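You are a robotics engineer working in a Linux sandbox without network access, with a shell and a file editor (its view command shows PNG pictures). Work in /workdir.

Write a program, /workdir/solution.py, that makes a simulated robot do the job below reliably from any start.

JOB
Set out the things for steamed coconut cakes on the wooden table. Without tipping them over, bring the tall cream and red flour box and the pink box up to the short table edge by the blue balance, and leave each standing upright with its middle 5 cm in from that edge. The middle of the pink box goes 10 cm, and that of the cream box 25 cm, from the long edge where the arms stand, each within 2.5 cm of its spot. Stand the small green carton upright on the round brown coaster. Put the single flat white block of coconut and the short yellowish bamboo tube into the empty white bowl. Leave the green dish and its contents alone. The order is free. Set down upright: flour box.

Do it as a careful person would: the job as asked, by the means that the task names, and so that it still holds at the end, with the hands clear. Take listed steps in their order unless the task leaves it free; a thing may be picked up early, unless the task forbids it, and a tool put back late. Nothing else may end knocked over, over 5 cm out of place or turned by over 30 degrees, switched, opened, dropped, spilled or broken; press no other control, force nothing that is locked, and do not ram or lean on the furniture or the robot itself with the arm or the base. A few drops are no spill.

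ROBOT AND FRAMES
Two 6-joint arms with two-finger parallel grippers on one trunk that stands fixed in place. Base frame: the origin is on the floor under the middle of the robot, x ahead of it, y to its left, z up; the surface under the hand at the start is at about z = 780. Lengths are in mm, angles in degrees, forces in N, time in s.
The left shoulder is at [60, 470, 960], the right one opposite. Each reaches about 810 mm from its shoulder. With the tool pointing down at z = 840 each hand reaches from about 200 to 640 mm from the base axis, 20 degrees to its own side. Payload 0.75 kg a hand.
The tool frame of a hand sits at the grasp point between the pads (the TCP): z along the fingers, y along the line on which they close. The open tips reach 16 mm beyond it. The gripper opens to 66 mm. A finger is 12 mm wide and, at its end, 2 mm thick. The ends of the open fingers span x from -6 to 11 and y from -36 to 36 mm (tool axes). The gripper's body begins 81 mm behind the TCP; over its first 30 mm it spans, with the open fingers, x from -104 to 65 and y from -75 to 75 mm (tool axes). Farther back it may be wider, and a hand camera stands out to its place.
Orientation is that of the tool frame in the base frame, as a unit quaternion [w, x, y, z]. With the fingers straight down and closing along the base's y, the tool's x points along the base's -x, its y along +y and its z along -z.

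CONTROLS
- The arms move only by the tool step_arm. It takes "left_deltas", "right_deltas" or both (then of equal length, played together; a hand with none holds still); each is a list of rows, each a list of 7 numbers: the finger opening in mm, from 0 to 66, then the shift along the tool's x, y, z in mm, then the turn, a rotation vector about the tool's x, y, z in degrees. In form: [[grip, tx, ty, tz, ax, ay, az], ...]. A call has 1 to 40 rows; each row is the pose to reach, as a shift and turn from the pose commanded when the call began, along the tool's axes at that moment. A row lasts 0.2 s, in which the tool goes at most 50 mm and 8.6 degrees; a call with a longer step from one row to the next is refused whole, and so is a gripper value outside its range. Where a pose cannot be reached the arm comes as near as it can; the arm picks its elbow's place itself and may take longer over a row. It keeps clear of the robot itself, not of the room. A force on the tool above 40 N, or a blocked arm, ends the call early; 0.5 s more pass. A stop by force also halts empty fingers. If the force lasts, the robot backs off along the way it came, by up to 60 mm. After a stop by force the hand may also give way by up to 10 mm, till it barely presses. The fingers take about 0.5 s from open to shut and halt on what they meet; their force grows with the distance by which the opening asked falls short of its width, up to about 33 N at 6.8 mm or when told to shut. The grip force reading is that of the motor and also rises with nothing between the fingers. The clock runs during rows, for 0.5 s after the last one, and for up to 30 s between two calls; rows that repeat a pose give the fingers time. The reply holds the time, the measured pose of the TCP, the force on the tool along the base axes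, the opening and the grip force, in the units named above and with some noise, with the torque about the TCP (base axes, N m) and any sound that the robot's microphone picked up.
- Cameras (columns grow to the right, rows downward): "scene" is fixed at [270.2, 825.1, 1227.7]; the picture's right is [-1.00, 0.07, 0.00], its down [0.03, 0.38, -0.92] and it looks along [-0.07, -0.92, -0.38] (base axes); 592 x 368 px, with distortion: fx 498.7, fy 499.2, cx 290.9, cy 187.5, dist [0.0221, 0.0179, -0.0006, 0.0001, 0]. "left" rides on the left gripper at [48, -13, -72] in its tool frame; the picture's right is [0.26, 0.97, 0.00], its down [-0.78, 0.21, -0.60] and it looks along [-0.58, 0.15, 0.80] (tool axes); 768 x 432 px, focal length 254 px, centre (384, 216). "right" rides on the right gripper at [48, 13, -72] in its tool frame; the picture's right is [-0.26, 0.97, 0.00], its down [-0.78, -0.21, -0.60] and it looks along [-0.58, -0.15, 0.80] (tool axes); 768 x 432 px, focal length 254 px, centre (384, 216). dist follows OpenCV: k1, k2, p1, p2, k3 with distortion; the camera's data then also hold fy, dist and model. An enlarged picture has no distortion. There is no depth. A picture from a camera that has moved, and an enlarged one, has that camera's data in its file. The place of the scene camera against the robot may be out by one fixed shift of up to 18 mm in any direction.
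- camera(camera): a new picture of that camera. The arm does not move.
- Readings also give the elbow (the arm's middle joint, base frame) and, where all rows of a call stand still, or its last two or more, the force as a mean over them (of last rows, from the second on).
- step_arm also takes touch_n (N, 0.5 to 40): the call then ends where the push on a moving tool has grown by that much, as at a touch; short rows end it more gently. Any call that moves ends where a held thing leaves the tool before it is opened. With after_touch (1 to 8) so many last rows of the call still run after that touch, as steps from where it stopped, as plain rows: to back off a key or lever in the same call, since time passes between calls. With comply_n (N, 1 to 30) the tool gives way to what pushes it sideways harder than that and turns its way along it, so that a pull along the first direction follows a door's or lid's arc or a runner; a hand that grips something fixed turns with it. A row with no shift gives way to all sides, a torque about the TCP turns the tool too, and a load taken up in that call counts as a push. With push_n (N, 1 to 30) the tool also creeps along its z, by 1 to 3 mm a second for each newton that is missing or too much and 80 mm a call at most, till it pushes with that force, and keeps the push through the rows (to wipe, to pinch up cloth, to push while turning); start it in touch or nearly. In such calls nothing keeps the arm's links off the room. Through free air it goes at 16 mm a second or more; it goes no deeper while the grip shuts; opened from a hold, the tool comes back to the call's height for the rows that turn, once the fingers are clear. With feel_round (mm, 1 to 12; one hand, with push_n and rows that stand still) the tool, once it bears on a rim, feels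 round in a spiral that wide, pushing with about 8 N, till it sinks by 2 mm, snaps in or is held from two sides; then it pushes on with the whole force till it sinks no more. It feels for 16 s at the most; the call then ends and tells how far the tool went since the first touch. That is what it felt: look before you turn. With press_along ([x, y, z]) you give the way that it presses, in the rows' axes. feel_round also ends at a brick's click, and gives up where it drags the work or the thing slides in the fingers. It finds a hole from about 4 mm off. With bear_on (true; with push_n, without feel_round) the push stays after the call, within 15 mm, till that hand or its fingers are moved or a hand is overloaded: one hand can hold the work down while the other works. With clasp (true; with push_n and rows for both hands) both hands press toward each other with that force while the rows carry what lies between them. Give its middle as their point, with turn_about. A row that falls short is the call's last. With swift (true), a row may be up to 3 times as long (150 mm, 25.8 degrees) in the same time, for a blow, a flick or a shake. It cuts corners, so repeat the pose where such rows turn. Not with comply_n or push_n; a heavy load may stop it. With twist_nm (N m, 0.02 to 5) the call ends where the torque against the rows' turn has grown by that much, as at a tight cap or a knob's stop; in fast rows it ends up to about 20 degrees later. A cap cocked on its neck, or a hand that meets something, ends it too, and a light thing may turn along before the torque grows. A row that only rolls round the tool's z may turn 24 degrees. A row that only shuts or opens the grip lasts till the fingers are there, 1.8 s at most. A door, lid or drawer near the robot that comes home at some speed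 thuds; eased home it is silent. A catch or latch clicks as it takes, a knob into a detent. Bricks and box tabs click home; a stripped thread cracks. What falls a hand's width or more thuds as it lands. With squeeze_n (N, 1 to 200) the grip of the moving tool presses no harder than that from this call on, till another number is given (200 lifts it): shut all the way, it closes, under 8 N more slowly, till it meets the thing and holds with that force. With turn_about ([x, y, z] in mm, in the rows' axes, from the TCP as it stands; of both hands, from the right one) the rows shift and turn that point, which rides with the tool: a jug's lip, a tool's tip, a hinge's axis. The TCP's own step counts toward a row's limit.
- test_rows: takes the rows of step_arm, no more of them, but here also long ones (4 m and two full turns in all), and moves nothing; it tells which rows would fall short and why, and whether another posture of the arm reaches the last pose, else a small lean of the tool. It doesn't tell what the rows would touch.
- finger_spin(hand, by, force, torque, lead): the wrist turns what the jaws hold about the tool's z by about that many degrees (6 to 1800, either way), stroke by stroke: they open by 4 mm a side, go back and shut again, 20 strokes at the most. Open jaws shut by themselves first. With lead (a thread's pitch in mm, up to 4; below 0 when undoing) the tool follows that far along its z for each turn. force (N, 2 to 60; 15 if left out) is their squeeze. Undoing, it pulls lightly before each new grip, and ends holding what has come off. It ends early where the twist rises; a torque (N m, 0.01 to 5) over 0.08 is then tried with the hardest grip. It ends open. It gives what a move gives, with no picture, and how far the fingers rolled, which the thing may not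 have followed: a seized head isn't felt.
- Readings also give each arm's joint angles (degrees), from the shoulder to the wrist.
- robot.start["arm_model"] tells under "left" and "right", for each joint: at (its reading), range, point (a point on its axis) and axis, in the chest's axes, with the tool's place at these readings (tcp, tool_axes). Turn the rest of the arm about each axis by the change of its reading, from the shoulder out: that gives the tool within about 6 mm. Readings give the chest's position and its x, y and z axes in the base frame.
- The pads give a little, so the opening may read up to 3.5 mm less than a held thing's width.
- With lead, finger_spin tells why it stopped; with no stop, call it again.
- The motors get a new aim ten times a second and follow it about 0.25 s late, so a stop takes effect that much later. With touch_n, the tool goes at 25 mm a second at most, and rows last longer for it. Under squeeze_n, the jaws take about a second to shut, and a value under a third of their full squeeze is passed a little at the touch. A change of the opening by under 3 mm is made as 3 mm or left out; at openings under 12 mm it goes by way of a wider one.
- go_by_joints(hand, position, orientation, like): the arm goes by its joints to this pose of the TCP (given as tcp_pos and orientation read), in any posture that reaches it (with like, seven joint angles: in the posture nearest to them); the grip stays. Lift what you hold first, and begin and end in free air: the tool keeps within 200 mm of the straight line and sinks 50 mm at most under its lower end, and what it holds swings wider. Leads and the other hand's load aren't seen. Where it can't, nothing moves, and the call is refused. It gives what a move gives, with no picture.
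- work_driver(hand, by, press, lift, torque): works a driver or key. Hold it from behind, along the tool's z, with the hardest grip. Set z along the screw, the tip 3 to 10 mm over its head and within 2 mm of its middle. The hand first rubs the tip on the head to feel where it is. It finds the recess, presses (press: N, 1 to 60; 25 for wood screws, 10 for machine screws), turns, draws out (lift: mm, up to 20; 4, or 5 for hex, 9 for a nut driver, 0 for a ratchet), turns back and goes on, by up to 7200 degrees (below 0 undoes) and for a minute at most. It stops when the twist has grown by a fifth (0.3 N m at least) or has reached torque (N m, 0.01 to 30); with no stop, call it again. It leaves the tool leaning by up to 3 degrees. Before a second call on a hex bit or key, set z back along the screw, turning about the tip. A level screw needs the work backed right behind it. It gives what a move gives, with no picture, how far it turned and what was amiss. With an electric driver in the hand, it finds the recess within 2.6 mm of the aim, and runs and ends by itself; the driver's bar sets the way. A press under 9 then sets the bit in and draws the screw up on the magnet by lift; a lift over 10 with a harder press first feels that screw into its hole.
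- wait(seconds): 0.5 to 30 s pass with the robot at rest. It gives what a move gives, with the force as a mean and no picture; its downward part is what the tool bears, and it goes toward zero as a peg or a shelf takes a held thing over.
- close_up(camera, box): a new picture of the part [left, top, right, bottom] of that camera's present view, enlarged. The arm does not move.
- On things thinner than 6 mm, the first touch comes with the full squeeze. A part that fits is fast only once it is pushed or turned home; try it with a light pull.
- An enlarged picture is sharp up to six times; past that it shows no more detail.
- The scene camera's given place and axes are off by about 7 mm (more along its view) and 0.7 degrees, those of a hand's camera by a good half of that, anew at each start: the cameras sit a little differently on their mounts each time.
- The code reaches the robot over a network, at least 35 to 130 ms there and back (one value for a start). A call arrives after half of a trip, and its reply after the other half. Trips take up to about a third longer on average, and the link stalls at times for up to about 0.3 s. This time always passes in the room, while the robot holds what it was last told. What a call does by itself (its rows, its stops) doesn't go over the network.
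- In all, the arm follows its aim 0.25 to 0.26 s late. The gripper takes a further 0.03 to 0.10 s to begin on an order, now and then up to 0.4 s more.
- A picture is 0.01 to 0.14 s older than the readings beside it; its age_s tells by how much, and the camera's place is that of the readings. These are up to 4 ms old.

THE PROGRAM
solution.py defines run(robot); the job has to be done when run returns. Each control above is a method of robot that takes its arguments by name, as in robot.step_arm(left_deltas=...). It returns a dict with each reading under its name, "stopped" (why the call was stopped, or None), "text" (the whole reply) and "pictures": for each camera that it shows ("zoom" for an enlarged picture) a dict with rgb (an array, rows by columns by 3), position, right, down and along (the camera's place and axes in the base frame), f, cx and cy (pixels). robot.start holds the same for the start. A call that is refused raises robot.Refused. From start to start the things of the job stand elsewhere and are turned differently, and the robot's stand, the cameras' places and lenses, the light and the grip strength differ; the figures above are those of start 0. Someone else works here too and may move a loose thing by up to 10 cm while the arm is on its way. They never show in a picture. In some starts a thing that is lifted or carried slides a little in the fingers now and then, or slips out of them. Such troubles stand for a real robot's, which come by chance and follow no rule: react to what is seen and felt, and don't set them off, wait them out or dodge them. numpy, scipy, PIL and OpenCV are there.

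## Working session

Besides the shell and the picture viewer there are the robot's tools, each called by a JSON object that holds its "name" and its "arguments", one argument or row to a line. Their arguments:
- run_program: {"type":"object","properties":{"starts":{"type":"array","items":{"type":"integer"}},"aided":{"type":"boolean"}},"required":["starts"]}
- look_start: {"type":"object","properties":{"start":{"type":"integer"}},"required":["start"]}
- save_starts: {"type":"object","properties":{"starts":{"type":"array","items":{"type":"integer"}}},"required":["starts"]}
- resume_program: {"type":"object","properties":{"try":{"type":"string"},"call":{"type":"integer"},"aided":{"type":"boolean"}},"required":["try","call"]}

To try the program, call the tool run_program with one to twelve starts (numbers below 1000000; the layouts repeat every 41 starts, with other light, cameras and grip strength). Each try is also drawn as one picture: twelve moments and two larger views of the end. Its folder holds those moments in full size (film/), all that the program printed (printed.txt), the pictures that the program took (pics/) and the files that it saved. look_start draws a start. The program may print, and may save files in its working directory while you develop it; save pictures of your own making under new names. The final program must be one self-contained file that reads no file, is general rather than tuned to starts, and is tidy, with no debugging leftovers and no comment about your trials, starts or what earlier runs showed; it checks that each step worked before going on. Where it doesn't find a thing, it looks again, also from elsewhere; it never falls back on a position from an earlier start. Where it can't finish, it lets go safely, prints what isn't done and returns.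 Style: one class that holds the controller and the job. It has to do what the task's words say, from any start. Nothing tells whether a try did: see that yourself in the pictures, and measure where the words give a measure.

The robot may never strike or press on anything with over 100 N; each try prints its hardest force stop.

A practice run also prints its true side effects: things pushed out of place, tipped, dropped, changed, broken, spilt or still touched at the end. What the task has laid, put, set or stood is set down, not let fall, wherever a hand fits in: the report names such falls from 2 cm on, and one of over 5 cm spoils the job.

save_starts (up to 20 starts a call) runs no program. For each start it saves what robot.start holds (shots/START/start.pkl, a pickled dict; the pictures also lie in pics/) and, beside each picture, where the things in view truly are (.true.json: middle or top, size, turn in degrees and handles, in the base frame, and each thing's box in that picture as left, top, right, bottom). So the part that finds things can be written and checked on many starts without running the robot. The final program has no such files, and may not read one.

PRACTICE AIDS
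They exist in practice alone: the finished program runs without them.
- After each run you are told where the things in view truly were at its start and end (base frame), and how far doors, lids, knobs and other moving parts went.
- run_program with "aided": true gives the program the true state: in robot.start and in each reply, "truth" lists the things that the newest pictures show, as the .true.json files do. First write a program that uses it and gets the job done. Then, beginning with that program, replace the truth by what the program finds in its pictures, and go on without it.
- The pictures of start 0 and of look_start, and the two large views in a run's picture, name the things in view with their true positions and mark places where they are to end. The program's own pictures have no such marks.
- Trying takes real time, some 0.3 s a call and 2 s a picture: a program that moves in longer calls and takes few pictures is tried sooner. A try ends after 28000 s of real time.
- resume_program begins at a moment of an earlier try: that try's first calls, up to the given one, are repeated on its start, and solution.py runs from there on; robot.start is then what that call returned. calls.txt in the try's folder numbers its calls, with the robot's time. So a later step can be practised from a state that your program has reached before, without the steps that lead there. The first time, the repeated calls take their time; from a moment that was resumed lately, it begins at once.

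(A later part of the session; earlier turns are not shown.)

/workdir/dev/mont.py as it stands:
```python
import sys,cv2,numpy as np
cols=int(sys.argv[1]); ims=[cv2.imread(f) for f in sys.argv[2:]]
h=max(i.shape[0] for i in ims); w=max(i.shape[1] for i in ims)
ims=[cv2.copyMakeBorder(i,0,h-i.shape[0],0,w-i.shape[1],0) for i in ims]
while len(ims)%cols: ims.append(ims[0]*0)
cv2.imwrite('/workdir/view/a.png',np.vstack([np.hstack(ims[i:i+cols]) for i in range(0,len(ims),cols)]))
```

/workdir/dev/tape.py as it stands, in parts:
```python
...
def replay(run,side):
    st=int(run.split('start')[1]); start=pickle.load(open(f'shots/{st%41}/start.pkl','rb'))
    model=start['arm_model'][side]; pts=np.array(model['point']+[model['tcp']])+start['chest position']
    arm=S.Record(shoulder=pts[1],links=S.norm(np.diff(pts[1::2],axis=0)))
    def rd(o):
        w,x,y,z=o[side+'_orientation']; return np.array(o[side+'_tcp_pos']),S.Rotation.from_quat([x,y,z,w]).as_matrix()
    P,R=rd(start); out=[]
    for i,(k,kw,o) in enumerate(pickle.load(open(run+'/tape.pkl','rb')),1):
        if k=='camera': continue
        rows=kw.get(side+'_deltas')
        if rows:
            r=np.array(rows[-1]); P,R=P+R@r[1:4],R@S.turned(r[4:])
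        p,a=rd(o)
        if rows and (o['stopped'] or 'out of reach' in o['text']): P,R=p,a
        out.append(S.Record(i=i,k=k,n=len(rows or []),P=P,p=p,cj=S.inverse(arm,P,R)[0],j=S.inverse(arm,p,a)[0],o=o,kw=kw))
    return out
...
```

```bash
cd /workdir && sed -i "s#start=pickle.load(open(f'shots/{st%41}/start.pkl','rb'))#start=pickle.load(open(run+'/start.pkl','rb'))#" dev/tape.py; python3 dev/tape.py runs/020_start227 left 179 196 | cut -c1-200; grep -A4 "^\[181" runs/020_start227/log.txt | cut -c1-200; python3 dev/mont.py 2 runs/020_start227/o181.jpg runs/020_start227/o196.jpg runs/020_start220/o198.jpg runs/020_start220/o206.jpg;  python3 dev/tape.py runs/020_start220 left 161 177 | cut -c1-200
```

```text
179 step 4 p [491.4 131.6 887.3] cmd-p [ 1.8 -0.6 -1.6] dcmd [ -0.76  11.28 -19.27   0.06   8.19 -12.93] lag [-0.06  0.65 -0.87  0.37  0.32 -0.46] [-20.  18.  -2.]
180 wait 0 p [491.7 131.3 887.4] cmd-p [ 1.5 -0.3 -1.7] dcmd [0. 0. 0. 0. 0. 0.] lag [-0.02  0.64 -0.84  0.25  0.41 -0.3 ] [-20.  18.  -4.]
182 step 1 p [491.9 130.3 888.5] cmd-p [1.9 0.  6.2] dcmd [ 0.04 -1.17  0.41 -0.14 -0.34 -0.19] lag [ 0.04 -0.5  -0.27  0.24  0.08 -0.1 ] [ 8. -7. -0.]
183 step 5 p [492.3 130.  836.3] cmd-p [-0.9  3.2 -6.7] dcmd [ 0.15  3.88  5.45 -0.06 -8.    0.49] lag [0.11 0.57 0.27 0.26 0.05 0.08] [ 6. -5.  5.]
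184 step 1 p [490.8 131.1 830.5] cmd-p [-0.3  3.1 -5.8] dcmd [-0.01  0.29  0.42  0.06 -0.43  0.04] lag [ 0.07  0.81 -0.35  0.42  0.61 -0.  ] [ 5. -5.  5.]
185 step 1 p [491.3 130.8 824.7] cmd-p [ 1.9  1.2 -2. ] dcmd [-0.06  0.61 -0.76  0.2  -0.28 -0.11] lag [ 0.05  0.44 -0.43  0.49  0.14  0.05] [-20.  17.   1.]
186 step 1 p [491.6 130.5 821.6] cmd-p [-1.1  3.8 -7.2] dcmd [ 0.01  0.19  1.3   0.02 -1.04  0.12] lag [ 0.06  0.41  0.69  0.5  -0.36 -0.19] [ 4. -4.  5.]
187 step 1 p [491.2 130.6 817.2] cmd-p [-1.1  4.1 -7.4] dcmd [ 0.01  0.16  0.61 -0.   -0.85 -0.41] lag [ 0.05  0.51  0.55  0.59 -0.17 -0.57] [ 5. -5.  4.]
188 step 1 p [490.9 130.9 812.4] cmd-p [-1.1  4.1 -7.4] dcmd [-0.03  0.41  0.19  0.12 -0.49 -0.22] lag [ 0.02  0.62  0.34  0.69  0.02 -0.57] [ 5. -5.  5.]
189 step 1 p [491.3 130.8 809.7] cmd-p [-1.5  4.  -9.5] dcmd [-0.04  0.5   0.02  0.06 -0.43 -0.02] lag [-0.04  0.81  0.42  0.74 -0.17 -0.43] [ 4. -2. 10.]
190 step 1 p [491.5 130.7 809.6] cmd-p [ -2.4   3.9 -14. ] dcmd [-0.07  0.39  0.18  0.05 -0.45  0.2 ] lag [-0.07  1.14  0.69  0.68 -0.66 -0.16] [ 7. -5. 15.]
191 step 1 p [491.5 130.6 809.6] cmd-p [-1.7  4.2 -9.4] dcmd [ 0.07 -0.39 -0.18 -0.05  0.45 -0.2 ] lag [ 0.05  0.82  0.35  0.49 -0.01 -0.32] [ 7. -6. 12.]
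192 step 2 p [492.5 131.6 809.8] cmd-p [-2.7  3.2 -9.6] dcmd [0. 0. 0. 0. 0. 0.] lag [-0.1   0.81  0.42  0.5  -0.06 -0.4 ] [-7.  7.  5.]
193 step 8 p [492.  133.3 902.8] cmd-p [ 3.9 -0.7 22.1] dcmd [ 0.18 -7.89 -9.58 -0.14 14.62  0.3 ] lag [ 0.02 -1.89 -0.72  0.52  0.26 -0.23] [-3.  2. -8.]
194 step 2 p [491.7 132.7 904. ] cmd-p [ 4.2 -0.1 20.9] dcmd [0. 0. 0. 0. 0. 0.] lag [ 0.04 -1.79 -0.67  0.63  0.22 -0.14] [-2.  1. -8.]
195 wait 0 p [492.2 132.8 904.5] cmd-p [ 3.7 -0.2 20.4] dcmd [0. 0. 0. 0. 0. 0.] lag [ 0.   -1.87 -0.43  0.63  0.06 -0.19] [ 1. -1. -8.]
[181 215]   look l [492.6 132.  889.6 -79.3  -0.3] res [-0.3  0.  -0.6 -0.  -0.   0.2] | bowl  | held  w39.8 | bowl0.5:0.99 
[191 225]   lowered [ 0.5 -0.2 -2.2  0.1  0.1] [7.0, -5.5, 11.9]
[192 226]   grip 56.0 -> 55.3 0.2 [494.1 132.7 812.1 -79.   -0. ]
[194 229]   grip 66.0 -> 65.7 0.0 [492.5 133.3 906.2 -78.9  -0.3]
[196 230]   look l [493.1 133.6 906.9 -78.9  -0.4] res [-0.3  0.1 -0.4  0.1  0.   0.2] | coconut   | coco1.0:0.46 
161 step 4 p [506.   55.5 890.6] cmd-p [ 2.9  0.2 -4.1] dcmd [  0.59  13.47 -23.82   3.47   8.88 -13.03] lag [-0.07  0.84 -0.88  0.84  0.08 -0.47] [-23.  19.  -5.]
162 wait 0 p [506.7  55.2 890. ] cmd-p [ 2.2  0.5 -3.5] dcmd [0. 0. 0. 0. 0. 0.] lag [-0.08  0.59 -0.52  0.82 -0.03 -0.32] [-23.  19.  -4.]
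164 step 1 p [507.   55.1 890.3] cmd-p [ 1.6 -1.4  0.1] dcmd [-0.1  -0.2  -0.28 -0.18  0.04  0.41] lag [-0.2   0.31 -0.58  0.63 -0.12  0.1 ] [-15.  14.  -1.]
165 step 5 p [507.5  54.2 839.6] cmd-p [-1.7 -0.4 -8.9] dcmd [-0.13  2.93  5.86 -0.49 -8.16  1.  ] lag [-0.27  0.82  0.05  0.43 -0.34  0.06] [ 6. -4.  6.]
166 step 1 p [506.7  52.8 835.2] cmd-p [-1.6  0.8 -9.3] dcmd [-0.02  0.38  0.17 -0.12 -0.37  0.09] lag [-0.16  0.94 -0.17  0.44  0.08 -0.  ] [ 5. -4.  5.]
167 step 1 p [505.2  53.  827.2] cmd-p [ 0.9  2.6 -6.1] dcmd [ 0.2   0.43  0.07 -0.03 -0.21  0.01] lag [ 0.02  0.49  0.15  0.74 -0.26 -0.11] [-8.  6.  3.]
168 step 1 p [506.6  53.5 824.2] cmd-p [ 1.4  3.6 -8.9] dcmd [ 0.1   0.26  0.64  0.36 -1.22 -0.01] lag [ 0.03  0.74  0.16  1.05 -0.4  -0.19] [ 5. -6.  5.]
169 step 1 p [508.2  54.4 819. ] cmd-p [ 0.1  3.3 -8.3] dcmd [ 0.    0.36  0.19  0.18 -0.52 -0.07] lag [ 0.02  0.55  0.44  0.76 -0.44 -0.42] [ 5. -3.  4.]
170 step 1 p [507.7  54.4 813.8] cmd-p [-0.8  2.5 -8. ] dcmd [-0.03  0.28  0.45 -0.45 -0.69 -0.21] lag [-0.04  0.6   0.29  0.56 -0.23 -0.33] [ 8. -5.  7.]
171 step 1 p [508.   54.1 813.7] cmd-p [ -1.9   2.2 -13. ] dcmd [-0.07  0.44  0.13 -0.08 -0.47  0.32] lag [-0.13  1.04  0.36  0.58 -0.51  0.02] [ 7. -5. 12.]
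172 step 1 p [508.1  54.  813.7] cmd-p [-1.2  2.9 -7.9] dcmd [ 0.07 -0.44 -0.13  0.08  0.47 -0.32] lag [-0.09  0.68  0.06  0.78  0.19 -0.4 ] [ 3. -3.  7.]
173 step 2 p [509.7  55.2 813.6] cmd-p [-2.8  1.7 -7.8] dcmd [0. 0. 0. 0. 0. 0.] lag [-0.28  0.55  0.27  0.8   0.07 -0.43] [13. -9.  7.]
174 step 9 p [493.8  76.8 909.2] cmd-p [ 2.   1.7 15.4] dcmd [  0.98 -14.73   4.9    0.09   7.41   0.29] lag [ 0.08 -1.44 -0.22  0.59  0.45 -0.14] [ 14. -13.  -3.]
175 step 2 p [493.4  78.5 909.2] cmd-p [ 2.4  0.  15.4] dcmd [0. 0. 0. 0. 0. 0.] lag [-0.03 -1.47 -0.09  0.56 -0.13 -0.04] [ 3. -3. -6.]
176 wait 0 p [493.5  78.5 909.6] cmd-p [ 2.3  0.  15. ] dcmd [0. 0. 0. 0. 0. 0.] lag [-0.03 -1.48 -0.    0.56 -0.21 -0.04] [ 3. -3. -6.]
```

View /workdir/view/a.png

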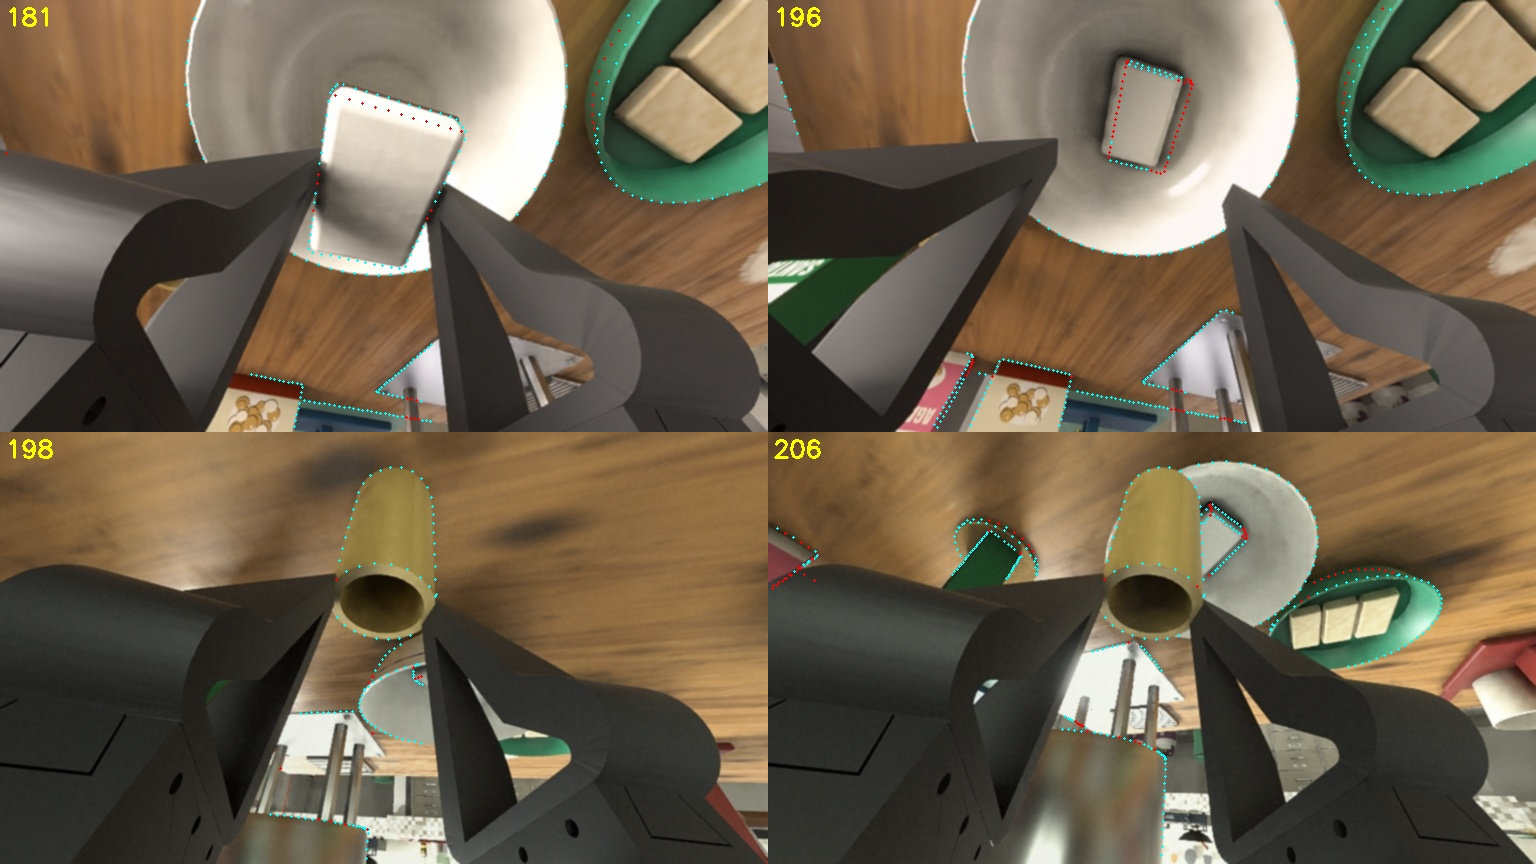

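{"name": "run_program", "arguments": {
  "starts": [228,229,230,231,232,233,234,235,236,237,238,239]
}}

```text
start 228: the program ran to its end; ended at 286 s after 236 calls; force stops 0; side effects: none; picture: runs/021_start228/film.png
truly, at the start (base frame, mm): jelly powder box middle [288.0, -213.0, 845.0], turned 0.0 degrees; wooden table top [675.0, 350.0, 780.0], turned 0.0 degrees; rice flour box middle [509.0, -216.0, 870.0], turned 0.0 degrees; coconut milk carton middle [571.0, -28.0, 835.0], turned -88.0 degrees; coaster middle [363.0, -99.0, 783.0], turned 31.0 degrees; coconut piece middle [456.0, 320.0, 788.0], turned 134.0 degrees; egg bowl middle [490.0, 153.0, 816.0], turned 0.0 degrees; bamboo tube middle [342.0, 54.0, 815.0], turned -178.0 degrees; tempeh slice middle [660.0, 237.0, 791.0], turned 0.0 degrees; dumpling middle [440.0, 423.0, 799.0], turned 0.0 degrees
truly, at the end (base frame, mm): jelly powder box middle [350.0, -348.0, 845.0], turned 0.0 degrees; wooden table top [675.0, 350.0, 780.0], turned 0.0 degrees; rice flour box middle [499.0, -349.0, 870.0], turned 1.0 degrees; coconut milk carton middle [361.0, -98.0, 841.0], turned -73.0 degrees; coaster middle [363.0, -99.0, 783.0], turned 31.0 degrees; coconut piece middle [490.0, 154.0, 803.0], turned 137.0 degrees; egg bowl middle [491.0, 155.0, 816.0], turned -3.0 degrees; bamboo tube middle [490.0, 153.0, 846.0], turned -171.0 degrees; dumpling middle [373.0, 449.0, 801.0], turned -13.0 degrees; dumpling middle [440.0, 423.0, 799.0], turned 0.0 degrees; dumpling middle [374.0, 517.0, 801.0], turned 85.0 degrees; dumpling tray middle [420.0, 483.0, 796.0], turned 0.0 degrees; dumpling middle [437.0, 533.0, 799.0], turned -28.0 degrees; dumpling middle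 [478.0, 483.0, 801.0], turned -22.0 degrees
truly, parts that move: balance weight plate turns from 0 (shut) to 12 (open) degrees: 0 at the start, 0 to 0 on the way, 0 at the end; balance beam turns from 0 (shut) to 7 (open) degrees: -0 at the start, -0 to -0 on the way, -0 at the end; balance goods pan turns from 0 (shut) to 12 (open) degrees: 0 at the start, 0 to 0 on the way, 0 at the end
Trouble: something has been moved.
All is set out.

start 229: the program ran to its end; ended at 308 s after 250 calls; force stops 0; side effects: none; picture: runs/021_start229/film.png
truly, at the start (base frame, mm): jelly powder box middle [296.0, -246.0, 845.0], turned 0.0 degrees; rice flour box middle [491.0, -256.0, 870.0], turned 0.0 degrees; coconut milk carton middle [555.0, -77.0, 835.0], turned 8.0 degrees; coaster middle [394.0, -145.0, 783.0], turned 55.0 degrees; coconut piece middle [235.0, 178.0, 788.0], turned -112.0 degrees; egg bowl middle [440.0, 65.0, 816.0], turned 0.0 degrees; bamboo tube middle [237.0, -48.0, 815.0], turned -124.0 degrees; dumpling middle [390.0, 335.0, 799.0], turned 0.0 degrees; dumpling middle [323.0, 361.0, 801.0], turned -13.0 degrees; balance weight plate middle [510.0, -500.0, 861.0], turned to 0.0 degrees (shut 0.0, open 12.0); tempeh slice middle [610.0, 149.0, 791.0], turned 0.0 degrees; tempeh slice middle [610.0, 185.0, 791.0], turned 0.0 degrees; tempeh dish middle [610.0, 185.0, 795.0], turned 0.0 degrees
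truly, at the end (base frame, mm): jelly powder box middle [301.0, -299.0, 845.0], turned 0.0 degrees; rice flour box middle [450.0, -299.0, 870.0], turned 1.0 degrees; coconut milk carton middle [394.0, -145.0, 841.0], turned 10.0 degrees; coaster middle [394.0, -145.0, 783.0], turned 55.0 degrees; coconut piece middle [444.0, 63.0, 803.0], turned -100.0 degrees; egg bowl middle [440.0, 65.0, 816.0], turned 0.0 degrees; bamboo tube middle [438.0, 67.0, 846.0], turned -105.0 degrees; dumpling middle [323.0, 361.0, 801.0], turned -13.0 degrees; dumpling middle [324.0, 429.0, 801.0], turned 85.0 degrees; dumpling middle [390.0, 335.0, 799.0], turned 0.0 degrees; dumpling tray middle [370.0, 395.0, 796.0], turned 0.0 degrees; dumpling middle [387.0, 445.0, 799.0], turned -28.0 degrees; dumpling middle [428.0, 395.0, 801.0], turned -22.0 degrees; balance weight plate middle [510.0, -500.0, 861.0], turned to 0.0 degrees (shut 0.0, open 12.0)
truly, parts that move: balance weight plate turns from 0 (shut) to 12 (open) degrees: 0 at the start, 0 to 0 on the way, 0 at the end; balance beam turns from 0 (shut) to 7 (open) degrees: -0 at the start, -0 to -0 on the way, -0 at the end; balance goods pan turns from 0 (shut) to 12 (open) degrees: 0 at the start, 0 to 0 on the way, 0 at the end
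Trouble: the coconut has slipped out.
All is set out.

start 230: the program ran to its end; ended at 274 s after 229 calls; force stops 0; side effects: none; picture: runs/021_start230/film.png
truly, at the start (base frame, mm): jelly powder box middle [449.0, -136.0, 845.0], turned 0.0 degrees; wooden table top [625.0, 450.0, 780.0], turned 0.0 degrees; rice flour box middle [575.0, -267.0, 870.0], turned 0.0 degrees; coconut milk carton middle [634.0, 135.0, 835.0], turned -87.0 degrees; coaster middle [525.0, 37.0, 783.0], turned -87.0 degrees; coconut piece middle [522.0, 335.0, 788.0], turned -82.0 degrees; egg bowl middle [511.0, 200.0, 816.0], turned 0.0 degrees; bamboo tube middle [315.0, 169.0, 815.0], turned 60.0 degrees
truly, at the end (base frame, mm): jelly powder box middle [301.0, -248.0, 845.0], turned 0.0 degrees; rice flour box middle [450.0, -248.0, 870.0], turned 0.0 degrees; coconut milk carton middle [525.0, 37.0, 841.0], turned -101.0 degrees; coaster middle [525.0, 37.0, 783.0], turned -88.0 degrees; coconut piece middle [507.0, 200.0, 803.0], turned -67.0 degrees; egg bowl middle [507.0, 199.0, 816.0], turned 0.0 degrees; bamboo tube middle [508.0, 198.0, 846.0], turned 72.0 degrees; balance weight plate middle [510.0, -450.0, 861.0], turned to 0.0 degrees (shut 0.0, open 12.0); dumpling middle [394.0, 496.0, 801.0], turned -13.0 degrees; dumpling middle [461.0, 470.0, 799.0], turned 0.0 degrees; dumpling tray middle [441.0, 530.0, 796.0], turned 0.0 degrees
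truly, parts that move: balance weight plate turns from 0 (shut) to 12 (open) degrees: 0 at the start, 0 to 0 on the way, 0 at the end; balance beam turns from 0 (shut) to 7 (open) degrees: -0 at the start, -0 to -0 on the way, -0 at the end; balance goods pan turns from 0 (shut) to 12 (open) degrees: 0 at the start, 0 to 0 on the way, 0 at the end; top cutlery tower drawer slides from 0 (shut) to 304 (open) mm: 0 at the start, 0 to 0 on the way, 0 at the end
All is set out.

start 231: the program ran to its end; ended at 241 s after 194 calls; force stops 0; side effects: none; picture: runs/021_start231/film.png
truly, at the start (base frame, mm): jelly powder box middle [275.0, -429.0, 845.0], turned 0.0 degrees; wooden table top [625.0, 300.0, 780.0], turned 0.0 degrees; rice flour box middle [425.0, -416.0, 870.0], turned 0.0 degrees; coconut milk carton middle [429.0, -278.0, 835.0], turned -167.0 degrees; coaster middle [248.0, -215.0, 783.0], turned 143.0 degrees; coconut piece middle [434.0, -3.0, 788.0], turned -35.0 degrees; egg bowl middle [464.0, -141.0, 816.0], turned 0.0 degrees; bamboo tube middle [353.0, -19.0, 815.0], turned 5.0 degrees; dumpling middle [387.0, 295.0, 799.0], turned -28.0 degrees; bread slice middle [370.0, 630.0, 787.0]; dumpling middle [324.0, 279.0, 801.0], turned 85.0 degrees; dumpling middle [428.0, 245.0, 801.0], turned -22.0 degrees; dumpling tray middle [370.0, 245.0, 796.0], turned 0.0 degrees; coffee bean bowl middle [630.0, 580.0, 811.0], turned 0.0 degrees; dumpling middle [323.0, 211.0, 801.0], turned -13.0 degrees; dumpling middle [390.0, 185.0, 799.0], turned 0.0 degrees
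truly, at the end (base frame, mm): jelly powder box middle [300.0, -396.0, 845.0], turned 0.0 degrees; wooden table top [625.0, 300.0, 780.0], turned 0.0 degrees; rice flour box middle [449.0, -397.0, 870.0], turned 0.0 degrees; coconut milk carton middle [249.0, -215.0, 841.0], turned -152.0 degrees; coaster middle [248.0, -215.0, 783.0], turned 143.0 degrees; coconut piece middle [466.0, -140.0, 803.0], turned -36.0 degrees; egg bowl middle [464.0, -141.0, 816.0], turned 0.0 degrees; bamboo tube middle [466.0, -139.0, 846.0], turned 0.0 degrees; dumpling middle [324.0, 279.0, 801.0], turned 85.0 degrees; dumpling middle [387.0, 295.0, 799.0], turned -28.0 degrees; dumpling middle [323.0, 211.0, 801.0], turned -13.0 degrees; dumpling tray middle [370.0, 245.0, 796.0], turned 0.0 degrees; dumpling middle [390.0, 185.0, 799.0], turned 0.0 degrees; dumpling middle [428.0, 245.0, 801.0], turned -22.0 degrees
truly, parts that move: balance weight plate turns from 0 (shut) to 12 (open) degrees: 0 at the start, 0 to 0 on the way, 0 at the end; balance beam turns from 0 (shut) to 7 (open) degrees: -0 at the start, -0 to -0 on the way, -0 at the end; balance goods pan turns from 0 (shut) to 12 (open) degrees: 0 at the start, 0 to 0 on the way, 0 at the end
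All is set out.

start 232: the program ran to its end; ended at 269 s after 230 calls; force stops 0; side effects: none; picture: runs/021_start232/film.png
truly, at the start (base frame, mm): jelly powder box middle [281.0, -143.0, 845.0], turned 0.0 degrees; wooden table top [625.0, 400.0, 780.0], turned 0.0 degrees; rice flour box middle [528.0, -58.0, 870.0], turned 0.0 degrees; coconut milk carton middle [520.0, 38.0, 835.0], turned 168.0 degrees; coaster middle [346.0, 16.0, 783.0], turned -19.0 degrees; coconut piece middle [236.0, 274.0, 788.0], turned -20.0 degrees; egg bowl middle [440.0, 190.0, 816.0], turned 0.0 degrees; bamboo tube middle [310.0, 262.0, 815.0], turned -105.0 degrees; tempeh slice middle [610.0, 274.0, 791.0], turned 0.0 degrees; tempeh slice middle [610.0, 310.0, 791.0], turned 0.0 degrees; tempeh dish middle [610.0, 310.0, 795.0], turned 0.0 degrees; dumpling middle [390.0, 460.0, 799.0], turned 0.0 degrees; balance weight plate middle [510.0, -500.0, 861.0], turned to 0.0 degrees (shut 0.0, open 12.0); tempeh slice middle [610.0, 346.0, 791.0], turned 0.0 degrees; dumpling middle [323.0, 486.0, 801.0], turned -13.0 degrees
truly, at the end (base frame, mm): jelly powder box middle [300.0, -299.0, 845.0], turned 0.0 degrees; wooden table top [625.0, 400.0, 780.0], turned 0.0 degrees; rice flour box middle [448.0, -300.0, 870.0], turned 0.0 degrees; coconut milk carton middle [344.0, 14.0, 841.0], turned 152.0 degrees; coaster middle [347.0, 16.0, 783.0], turned -20.0 degrees; coconut piece middle [441.0, 189.0, 803.0], turned -20.0 degrees; egg bowl middle [440.0, 190.0, 816.0], turned 0.0 degrees; bamboo tube middle [440.0, 189.0, 846.0], turned -105.0 degrees; dumpling middle [323.0, 486.0, 801.0], turned -13.0 degrees; dumpling middle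 [390.0, 460.0, 799.0], turned 0.0 degrees; dumpling middle [324.0, 554.0, 801.0], turned 85.0 degrees; dumpling tray middle [370.0, 520.0, 796.0], turned 0.0 degrees; balance weight plate middle [510.0, -500.0, 861.0], turned to 0.0 degrees (shut 0.0, open 12.0); dumpling middle [428.0, 520.0, 801.0], turned -22.0 degrees; dumpling middle [387.0, 570.0, 799.0], turned -28.0 degrees
truly, parts that move: balance weight plate turns from 0 (shut) to 12 (open) degrees: 0 at the start, 0 to 0 on the way, 0 at the end; balance beam turns from 0 (shut) to 7 (open) degrees: -0 at the start, -0 to -0 on the way, -0 at the end; tea urn tap turns from 0 (shut) to 55 (open) degrees: -0 at the start, -0 to -0 on the way, -0 at the end; balance goods pan turns from 0 (shut) to 12 (open) degrees: 0 at the start, 0 to 0 on the way, 0 at the end
All is set out.

start 233: the program ran to its end; ended at 276 s after 238 calls; force stops 0; side effects: none; picture: runs/021_start233/film.png
truly, at the start (base frame, mm): jelly powder box middle [379.0, -260.0, 845.0], turned 0.0 degrees; wooden table top [625.0, 350.0, 780.0], turned 0.0 degrees; rice flour box middle [525.0, -284.0, 870.0], turned 0.0 degrees; coconut milk carton middle [542.0, 32.0, 835.0], turned -170.0 degrees; coaster middle [253.0, -40.0, 783.0], turned 65.0 degrees; coconut piece middle [401.0, 302.0, 788.0], turned 100.0 degrees; egg bowl middle [384.0, 173.0, 816.0], turned 92.0 degrees; bamboo tube middle [242.0, 96.0, 815.0], turned 21.0 degrees
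truly, at the end (base frame, mm): jelly powder box middle [301.0, -347.0, 845.0], turned 0.0 degrees; wooden table top [625.0, 350.0, 780.0], turned 0.0 degrees; rice flour box middle [451.0, -349.0, 870.0], turned 0.0 degrees; coconut milk carton middle [253.0, -40.0, 841.0], turned 145.0 degrees; coaster middle [253.0, -40.0, 783.0], turned 65.0 degrees; coconut piece middle [385.0, 172.0, 803.0], turned 115.0 degrees; egg bowl middle [384.0, 173.0, 816.0], turned 92.0 degrees; bamboo tube middle [385.0, 172.0, 846.0], turned 15.0 degrees; dumpling middle [323.0, 456.0, 801.0], turned -13.0 degrees; dumpling middle [390.0, 430.0, 799.0], turned 0.0 degrees; dumpling middle [324.0, 524.0, 801.0], turned 85.0 degrees; dumpling tray middle [370.0, 490.0, 796.0], turned 0.0 degrees; dumpling middle [428.0, 490.0, 801.0], turned -22.0 degrees; dumpling middle [387.0, 540.0, 799.0], turned -28.0 degrees; balance weight plate middle [510.0, -550.0, 861.0], turned to 0.0 degrees (shut 0.0, open 12.0)
truly, parts that move: balance weight plate turns from 0 (shut) to 12 (open) degrees: 0 at the start, 0 to 0 on the way, 0 at the end; balance beam turns from 0 (shut) to 7 (open) degrees: -0 at the start, -0 to -0 on the way, -0 at the end; balance goods pan turns from 0 (shut) to 12 (open) degrees: 0 at the start, 0 to 0 on the way, 0 at the end
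All is set out.

start 234: the program ran to its end; ended at 456 s after 381 calls; force stops 2, the hardest at 47 N; side effects: egg bowl was pushed out of place; picture: runs/021_start234/film.png
truly, at the start (base frame, mm): jelly powder box middle [287.0, -53.0, 845.0], turned 0.0 degrees; rice flour box middle [494.0, -225.0, 870.0], turned 0.0 degrees; coconut milk carton middle [628.0, 88.0, 835.0], turned -3.0 degrees; coaster middle [423.0, -98.0, 783.0], turned 161.0 degrees; coconut piece middle [312.0, 331.0, 788.0], turned -21.0 degrees; egg bowl middle [395.0, 139.0, 816.0], turned 171.0 degrees; bamboo tube middle [231.0, 107.0, 815.0], turned -60.0 degrees; balance weight plate middle [510.0, -450.0, 861.0], turned to 0.0 degrees (shut 0.0, open 12.0); dumpling middle [450.0, 470.0, 799.0], turned 0.0 degrees
truly, at the end (base frame, mm): jelly powder box middle [299.0, -249.0, 845.0], turned 0.0 degrees; wooden table top [625.0, 450.0, 780.0], turned 0.0 degrees; rice flour box middle [446.0, -250.0, 870.0], turned 0.0 degrees; coconut milk carton middle [422.0, -97.0, 841.0], turned 13.0 degrees; coaster middle [423.0, -98.0, 783.0], turned 161.0 degrees; coconut piece middle [360.0, 189.0, 803.0], turned 1.0 degrees; egg bowl middle [359.0, 190.0, 816.0], turned 177.0 degrees; bamboo tube middle [358.0, 191.0, 846.0], turned -60.0 degrees; dumpling middle [383.0, 496.0, 801.0], turned -13.0 degrees; balance weight plate middle [510.0, -450.0, 861.0], turned to 0.0 degrees (shut 0.0, open 12.0); dumpling middle [450.0, 470.0, 799.0], turned 0.0 degrees; dumpling tray middle [430.0, 530.0, 796.0], turned 0.0 degrees
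truly, parts that move: balance weight plate turns from 0 (shut) to 12 (open) degrees: 0 at the start, 0 to 0 on the way, 0 at the end; balance beam turns from 0 (shut) to 7 (open) degrees: -0 at the start, -0 to -0 on the way, -0 at the end; balance goods pan turns from 0 (shut) to 12 (open) degrees: 0 at the start, 0 to 0 on the way, 0 at the end
Trouble: something has been moved.
Trouble: the bowl is no longer at its place.
Trouble: the left arm has stopped: stopped in row 1 (left hand): the force on the tool passed its limit at 40 N (the readings are from after the stop); the commanded pose is now the measured one.
Trouble: the left arm has stopped: stopped in row 1 (left hand): the force on the tool passed its limit at 47 N (the readings are from after the stop); the commanded pose is now the measured one.
Trouble: the coconut has slipped out.
All is set out.

start 235: the program ran to its end; ended at 273 s after 222 calls; force stops 0; side effects: none; picture: runs/021_start235/film.png
truly, at the start (base frame, mm): jelly powder box middle [278.0, -225.0, 845.0], turned 0.0 degrees; rice flour box middle [547.0, -239.0, 870.0], turned 0.0 degrees; coconut milk carton middle [557.0, -155.0, 835.0], turned 130.0 degrees; coaster middle [251.0, -82.0, 783.0], turned 94.0 degrees; coconut piece middle [285.0, 213.0, 788.0], turned 164.0 degrees; egg bowl middle [422.0, 48.0, 816.0], turned -2.0 degrees; bamboo tube middle [299.0, 47.0, 815.0], turned 16.0 degrees; dumpling middle [390.0, 300.0, 799.0], turned 0.0 degrees; dumpling middle [323.0, 326.0, 801.0], turned -13.0 degrees; tempeh slice middle [610.0, 114.0, 791.0], turned 0.0 degrees; tempeh slice middle [610.0, 150.0, 791.0], turned 0.0 degrees; tempeh dish middle [610.0, 150.0, 795.0], turned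 0.0 degrees; tempeh slice middle [610.0, 186.0, 791.0], turned 0.0 degrees; dumpling tray middle [370.0, 360.0, 796.0], turned 0.0 degrees; dumpling middle [428.0, 360.0, 801.0], turned -22.0 degrees; dumpling middle [324.0, 394.0, 801.0], turned 85.0 degrees
truly, at the end (base frame, mm): jelly powder box middle [301.0, -349.0, 845.0], turned 0.0 degrees; wooden table top [625.0, 350.0, 780.0], turned 0.0 degrees; rice flour box middle [451.0, -348.0, 870.0], turned 0.0 degrees; coconut milk carton middle [250.0, -82.0, 841.0], turned 129.0 degrees; coaster middle [251.0, -81.0, 783.0], turned 94.0 degrees; coconut piece middle [426.0, 44.0, 803.0], turned 149.0 degrees; egg bowl middle [422.0, 48.0, 816.0], turned -1.0 degrees; bamboo tube middle [422.0, 48.0, 846.0], turned 15.0 degrees; dumpling middle [323.0, 326.0, 801.0], turned -13.0 degrees; dumpling middle [324.0, 394.0, 801.0], turned 85.0 degrees; dumpling middle [390.0, 300.0, 799.0], turned 0.0 degrees; dumpling tray middle [370.0, 360.0, 796.0], turned 0.0 degrees; dumpling middle [428.0, 360.0, 801.0], turned -22.0 degrees; balance weight plate middle [510.0, -550.0, 861.0], turned to 0.0 degrees (shut 0.0, open 12.0)
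truly, parts that move: balance weight plate turns from 0 (shut) to 12 (open) degrees: 0 at the start, 0 to 0 on the way, 0 at the end; balance beam turns from 0 (shut) to 7 (open) degrees: -0 at the start, -0 to -0 on the way, -0 at the end; balance goods pan turns from 0 (shut) to 12 (open) degrees: 0 at the start, 0 to 0 on the way, 0 at the end
All is set out.

start 236: the program ran to its end; ended at 312 s after 247 calls; force stops 0; side effects: none; picture: runs/021_start236/film.png
truly, at the start (base frame, mm): jelly powder box middle [365.0, -274.0, 845.0], turned 0.0 degrees; wooden table top [675.0, 300.0, 780.0], turned 0.0 degrees; rice flour box middle [526.0, -326.0, 870.0], turned 0.0 degrees; coconut milk carton middle [624.0, -51.0, 835.0], turned 57.0 degrees; coaster middle [420.0, -72.0, 783.0], turned -12.0 degrees; coconut piece middle [435.0, 200.0, 788.0], turned 179.0 degrees; egg bowl middle [490.0, 90.0, 816.0], turned 0.0 degrees; bamboo tube middle [313.0, -43.0, 815.0], turned 34.0 degrees; dumpling middle [440.0, 360.0, 799.0], turned 0.0 degrees; dumpling middle [373.0, 386.0, 801.0], turned -13.0 degrees; tempeh slice middle [660.0, 174.0, 791.0], turned 0.0 degrees; tempeh slice middle [660.0, 210.0, 791.0], turned 0.0 degrees; tempeh dish middle [660.0, 210.0, 795.0], turned 0.0 degrees; tempeh slice middle [660.0, 246.0, 791.0], turned 0.0 degrees
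truly, at the end (base frame, mm): jelly powder box middle [347.0, -399.0, 845.0], turned 0.0 degrees; wooden table top [675.0, 300.0, 780.0], turned 0.0 degrees; rice flour box middle [496.0, -399.0, 870.0], turned 0.0 degrees; coconut milk carton middle [423.0, -71.0, 841.0], turned 72.0 degrees; coaster middle [420.0, -72.0, 783.0], turned -12.0 degrees; coconut piece middle [490.0, 87.0, 803.0], turned -165.0 degrees; egg bowl middle [490.0, 90.0, 816.0], turned 0.0 degrees; bamboo tube middle [491.0, 88.0, 846.0], turned 60.0 degrees
truly, parts that move: balance weight plate turns from 0 (shut) to 12 (open) degrees: 0 at the start, 0 to 0 on the way, 0 at the end; balance beam turns from 0 (shut) to 7 (open) degrees: -0 at the start, -0 to -0 on the way, -0 at the end; balance goods pan turns from 0 (shut) to 12 (open) degrees: 0 at the start, 0 to 0 on the way, 0 at the end; tea urn tap turns from 0 (shut) to 55 (open) degrees: -0 at the start, -0 to -0 on the way, -0 at the end
Trouble: the tube has slipped out.
All is set out.

start 237: the program ran to its end; ended at 257 s after 215 calls; force stops 0; side effects: none; picture: runs/021_start237/film.png
truly, at the start (base frame, mm): jelly powder box middle [338.0, -275.0, 845.0], turned 0.0 degrees; rice flour box middle [485.0, -354.0, 870.0], turned 0.0 degrees; coconut milk carton middle [579.0, -83.0, 835.0], turned -107.0 degrees; coaster middle [463.0, -150.0, 783.0], turned -2.0 degrees; coconut piece middle [522.0, 254.0, 788.0], turned 122.0 degrees; egg bowl middle [433.0, 24.0, 816.0], turned 93.0 degrees; bamboo tube middle [287.0, -6.0, 815.0], turned 167.0 degrees; balance weight plate middle [510.0, -550.0, 861.0], turned to 0.0 degrees (shut 0.0, open 12.0); dumpling middle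 [468.0, 370.0, 799.0], turned 0.0 degrees; dumpling middle [401.0, 396.0, 801.0], turned -13.0 degrees; tempeh slice middle [688.0, 184.0, 791.0], turned 0.0 degrees
truly, at the end (base frame, mm): jelly powder box middle [300.0, -349.0, 845.0], turned 0.0 degrees; rice flour box middle [448.0, -352.0, 870.0], turned -1.0 degrees; coconut milk carton middle [461.0, -149.0, 841.0], turned -78.0 degrees; coaster middle [463.0, -150.0, 783.0], turned -2.0 degrees; coconut piece middle [433.0, 22.0, 803.0], turned 121.0 degrees; egg bowl middle [433.0, 24.0, 816.0], turned 93.0 degrees; bamboo tube middle [432.0, 22.0, 846.0], turned 167.0 degrees; dumpling middle [401.0, 396.0, 801.0], turned -13.0 degrees; dumpling middle [402.0, 464.0, 801.0], turned 85.0 degrees; dumpling middle [468.0, 370.0, 799.0], turned 0.0 degrees; dumpling tray middle [448.0, 430.0, 796.0], turned 0.0 degrees; dumpling middle [465.0, 480.0, 799.0], turned -28.0 degrees; balance weight plate middle [510.0, -550.0, 861.0], turned to 0.0 degrees (shut 0.0, open 12.0); dumpling middle [506.0, 430.0, 801.0], turned -22.0 degrees
truly, parts that move: balance weight plate turns from 0 (shut) to 12 (open) degrees: 0 at the start, 0 to 0 on the way, 0 at the end; balance beam turns from 0 (shut) to 7 (open) degrees: -0 at the start, -0 to -0 on the way, -0 at the end; balance goods pan turns from 0 (shut) to 12 (open) degrees: 0 at the start, 0 to 0 on the way, 0 at the end
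All is set out.

start 238: the program ran to its end; ended at 269 s after 212 calls; force stops 0; side effects: none; picture: runs/021_start238/film.png
truly, at the start (base frame, mm): jelly powder box middle [294.0, -323.0, 845.0], turned 0.0 degrees; wooden table top [675.0, 300.0, 780.0], turned 0.0 degrees; rice flour box middle [549.0, -382.0, 870.0], turned 0.0 degrees; coconut milk carton middle [540.0, -159.0, 835.0], turned -76.0 degrees; coaster middle [423.0, -189.0, 783.0], turned -47.0 degrees; coconut piece middle [508.0, 97.0, 788.0], turned 4.0 degrees; egg bowl middle [490.0, -27.0, 816.0], turned 0.0 degrees; bamboo tube middle [326.0, -137.0, 815.0], turned -86.0 degrees; dumpling middle [373.0, 269.0, 801.0], turned -13.0 degrees; dumpling tray middle [420.0, 303.0, 796.0], turned 0.0 degrees; dumpling middle [374.0, 337.0, 801.0], turned 85.0 degrees; balance weight plate middle [560.0, -600.0, 861.0], turned to 0.0 degrees (shut 0.0, open 12.0); dumpling middle [437.0, 353.0, 799.0], turned -28.0 degrees; tempeh slice middle [660.0, 57.0, 791.0], turned 0.0 degrees
truly, at the end (base frame, mm): jelly powder box middle [348.0, -399.0, 845.0], turned 0.0 degrees; rice flour box middle [496.0, -399.0, 870.0], turned 0.0 degrees; coconut milk carton middle [424.0, -189.0, 841.0], turned -106.0 degrees; coaster middle [423.0, -189.0, 783.0], turned -47.0 degrees; coconut piece middle [490.0, -29.0, 803.0], turned 33.0 degrees; egg bowl middle [490.0, -27.0, 816.0], turned -1.0 degrees; bamboo tube middle [492.0, -26.0, 846.0], turned -75.0 degrees; dumpling tray middle [420.0, 303.0, 796.0], turned 0.0 degrees
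truly, parts that move: balance weight plate turns from 0 (shut) to 12 (open) degrees: 0 at the start, 0 to 0 on the way, 0 at the end; balance beam turns from 0 (shut) to 7 (open) degrees: -0 at the start, -0 to -0 on the way, -0 at the end; balance goods pan turns from 0 (shut) to 12 (open) degrees: 0 at the start, 0 to 0 on the way, 0 at the end
All is set out.

start 239: the program ran to its end; ended at 356 s after 297 calls; force stops 0; side effects: none; picture: runs/021_start239/film.png
truly, at the start (base frame, mm): jelly powder box middle [275.0, -366.0, 845.0], turned 0.0 degrees; rice flour box middle [462.0, -287.0, 870.0], turned 0.0 degrees; coconut milk carton middle [584.0, -212.0, 835.0], turned 114.0 degrees; coaster middle [393.0, -178.0, 783.0], turned -152.0 degrees; coconut piece middle [345.0, 133.0, 788.0], turned -10.0 degrees; egg bowl middle [367.0, -7.0, 816.0], turned -104.0 degrees; bamboo tube middle [240.0, 21.0, 815.0], turned 1.0 degrees; dumpling middle [387.0, 365.0, 799.0], turned -28.0 degrees; dumpling middle [428.0, 315.0, 801.0], turned -22.0 degrees; dumpling tray middle [370.0, 315.0, 796.0], turned 0.0 degrees; dumpling middle [323.0, 281.0, 801.0], turned -13.0 degrees; dumpling middle [390.0, 255.0, 799.0], turned 0.0 degrees; bread slice middle [370.0, 680.0, 787.0]; coffee bean bowl middle [630.0, 630.0, 811.0], turned 0.0 degrees; balance weight plate middle [510.0, -550.0, 861.0], turned to 0.0 degrees (shut 0.0, open 12.0)
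truly, at the end (base frame, mm): jelly powder box middle [300.0, -349.0, 845.0], turned 0.0 degrees; wooden table top [625.0, 350.0, 780.0], turned 0.0 degrees; rice flour box middle [448.0, -349.0, 870.0], turned 0.0 degrees; coconut milk carton middle [394.0, -177.0, 841.0], turned -140.0 degrees; coaster middle [393.0, -178.0, 783.0], turned -152.0 degrees; coconut piece middle [370.0, -9.0, 803.0], turned -24.0 degrees; egg bowl middle [367.0, -7.0, 816.0], turned -104.0 degrees; bamboo tube middle [367.0, -7.0, 846.0], turned 5.0 degrees; dumpling middle [323.0, 281.0, 801.0], turned -13.0 degrees; dumpling tray middle [370.0, 315.0, 796.0], turned 0.0 degrees; dumpling middle [390.0, 255.0, 799.0], turned 0.0 degrees; dumpling middle [428.0, 315.0, 801.0], turned -22.0 degrees; balance weight plate middle [510.0, -550.0, 861.0], turned to 0.0 degrees (shut 0.0, open 12.0)
truly, parts that move: balance weight plate turns from 0 (shut) to 12 (open) degrees: 0 at the start, 0 to 0 on the way, 0 at the end; balance beam turns from 0 (shut) to 7 (open) degrees: -0 at the start, -0 to -0 on the way, -0 at the end; balance goods pan turns from 0 (shut) to 12 (open) degrees: 0 at the start, 0 to 0 on the way, 0 at the end
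All is set out.
```

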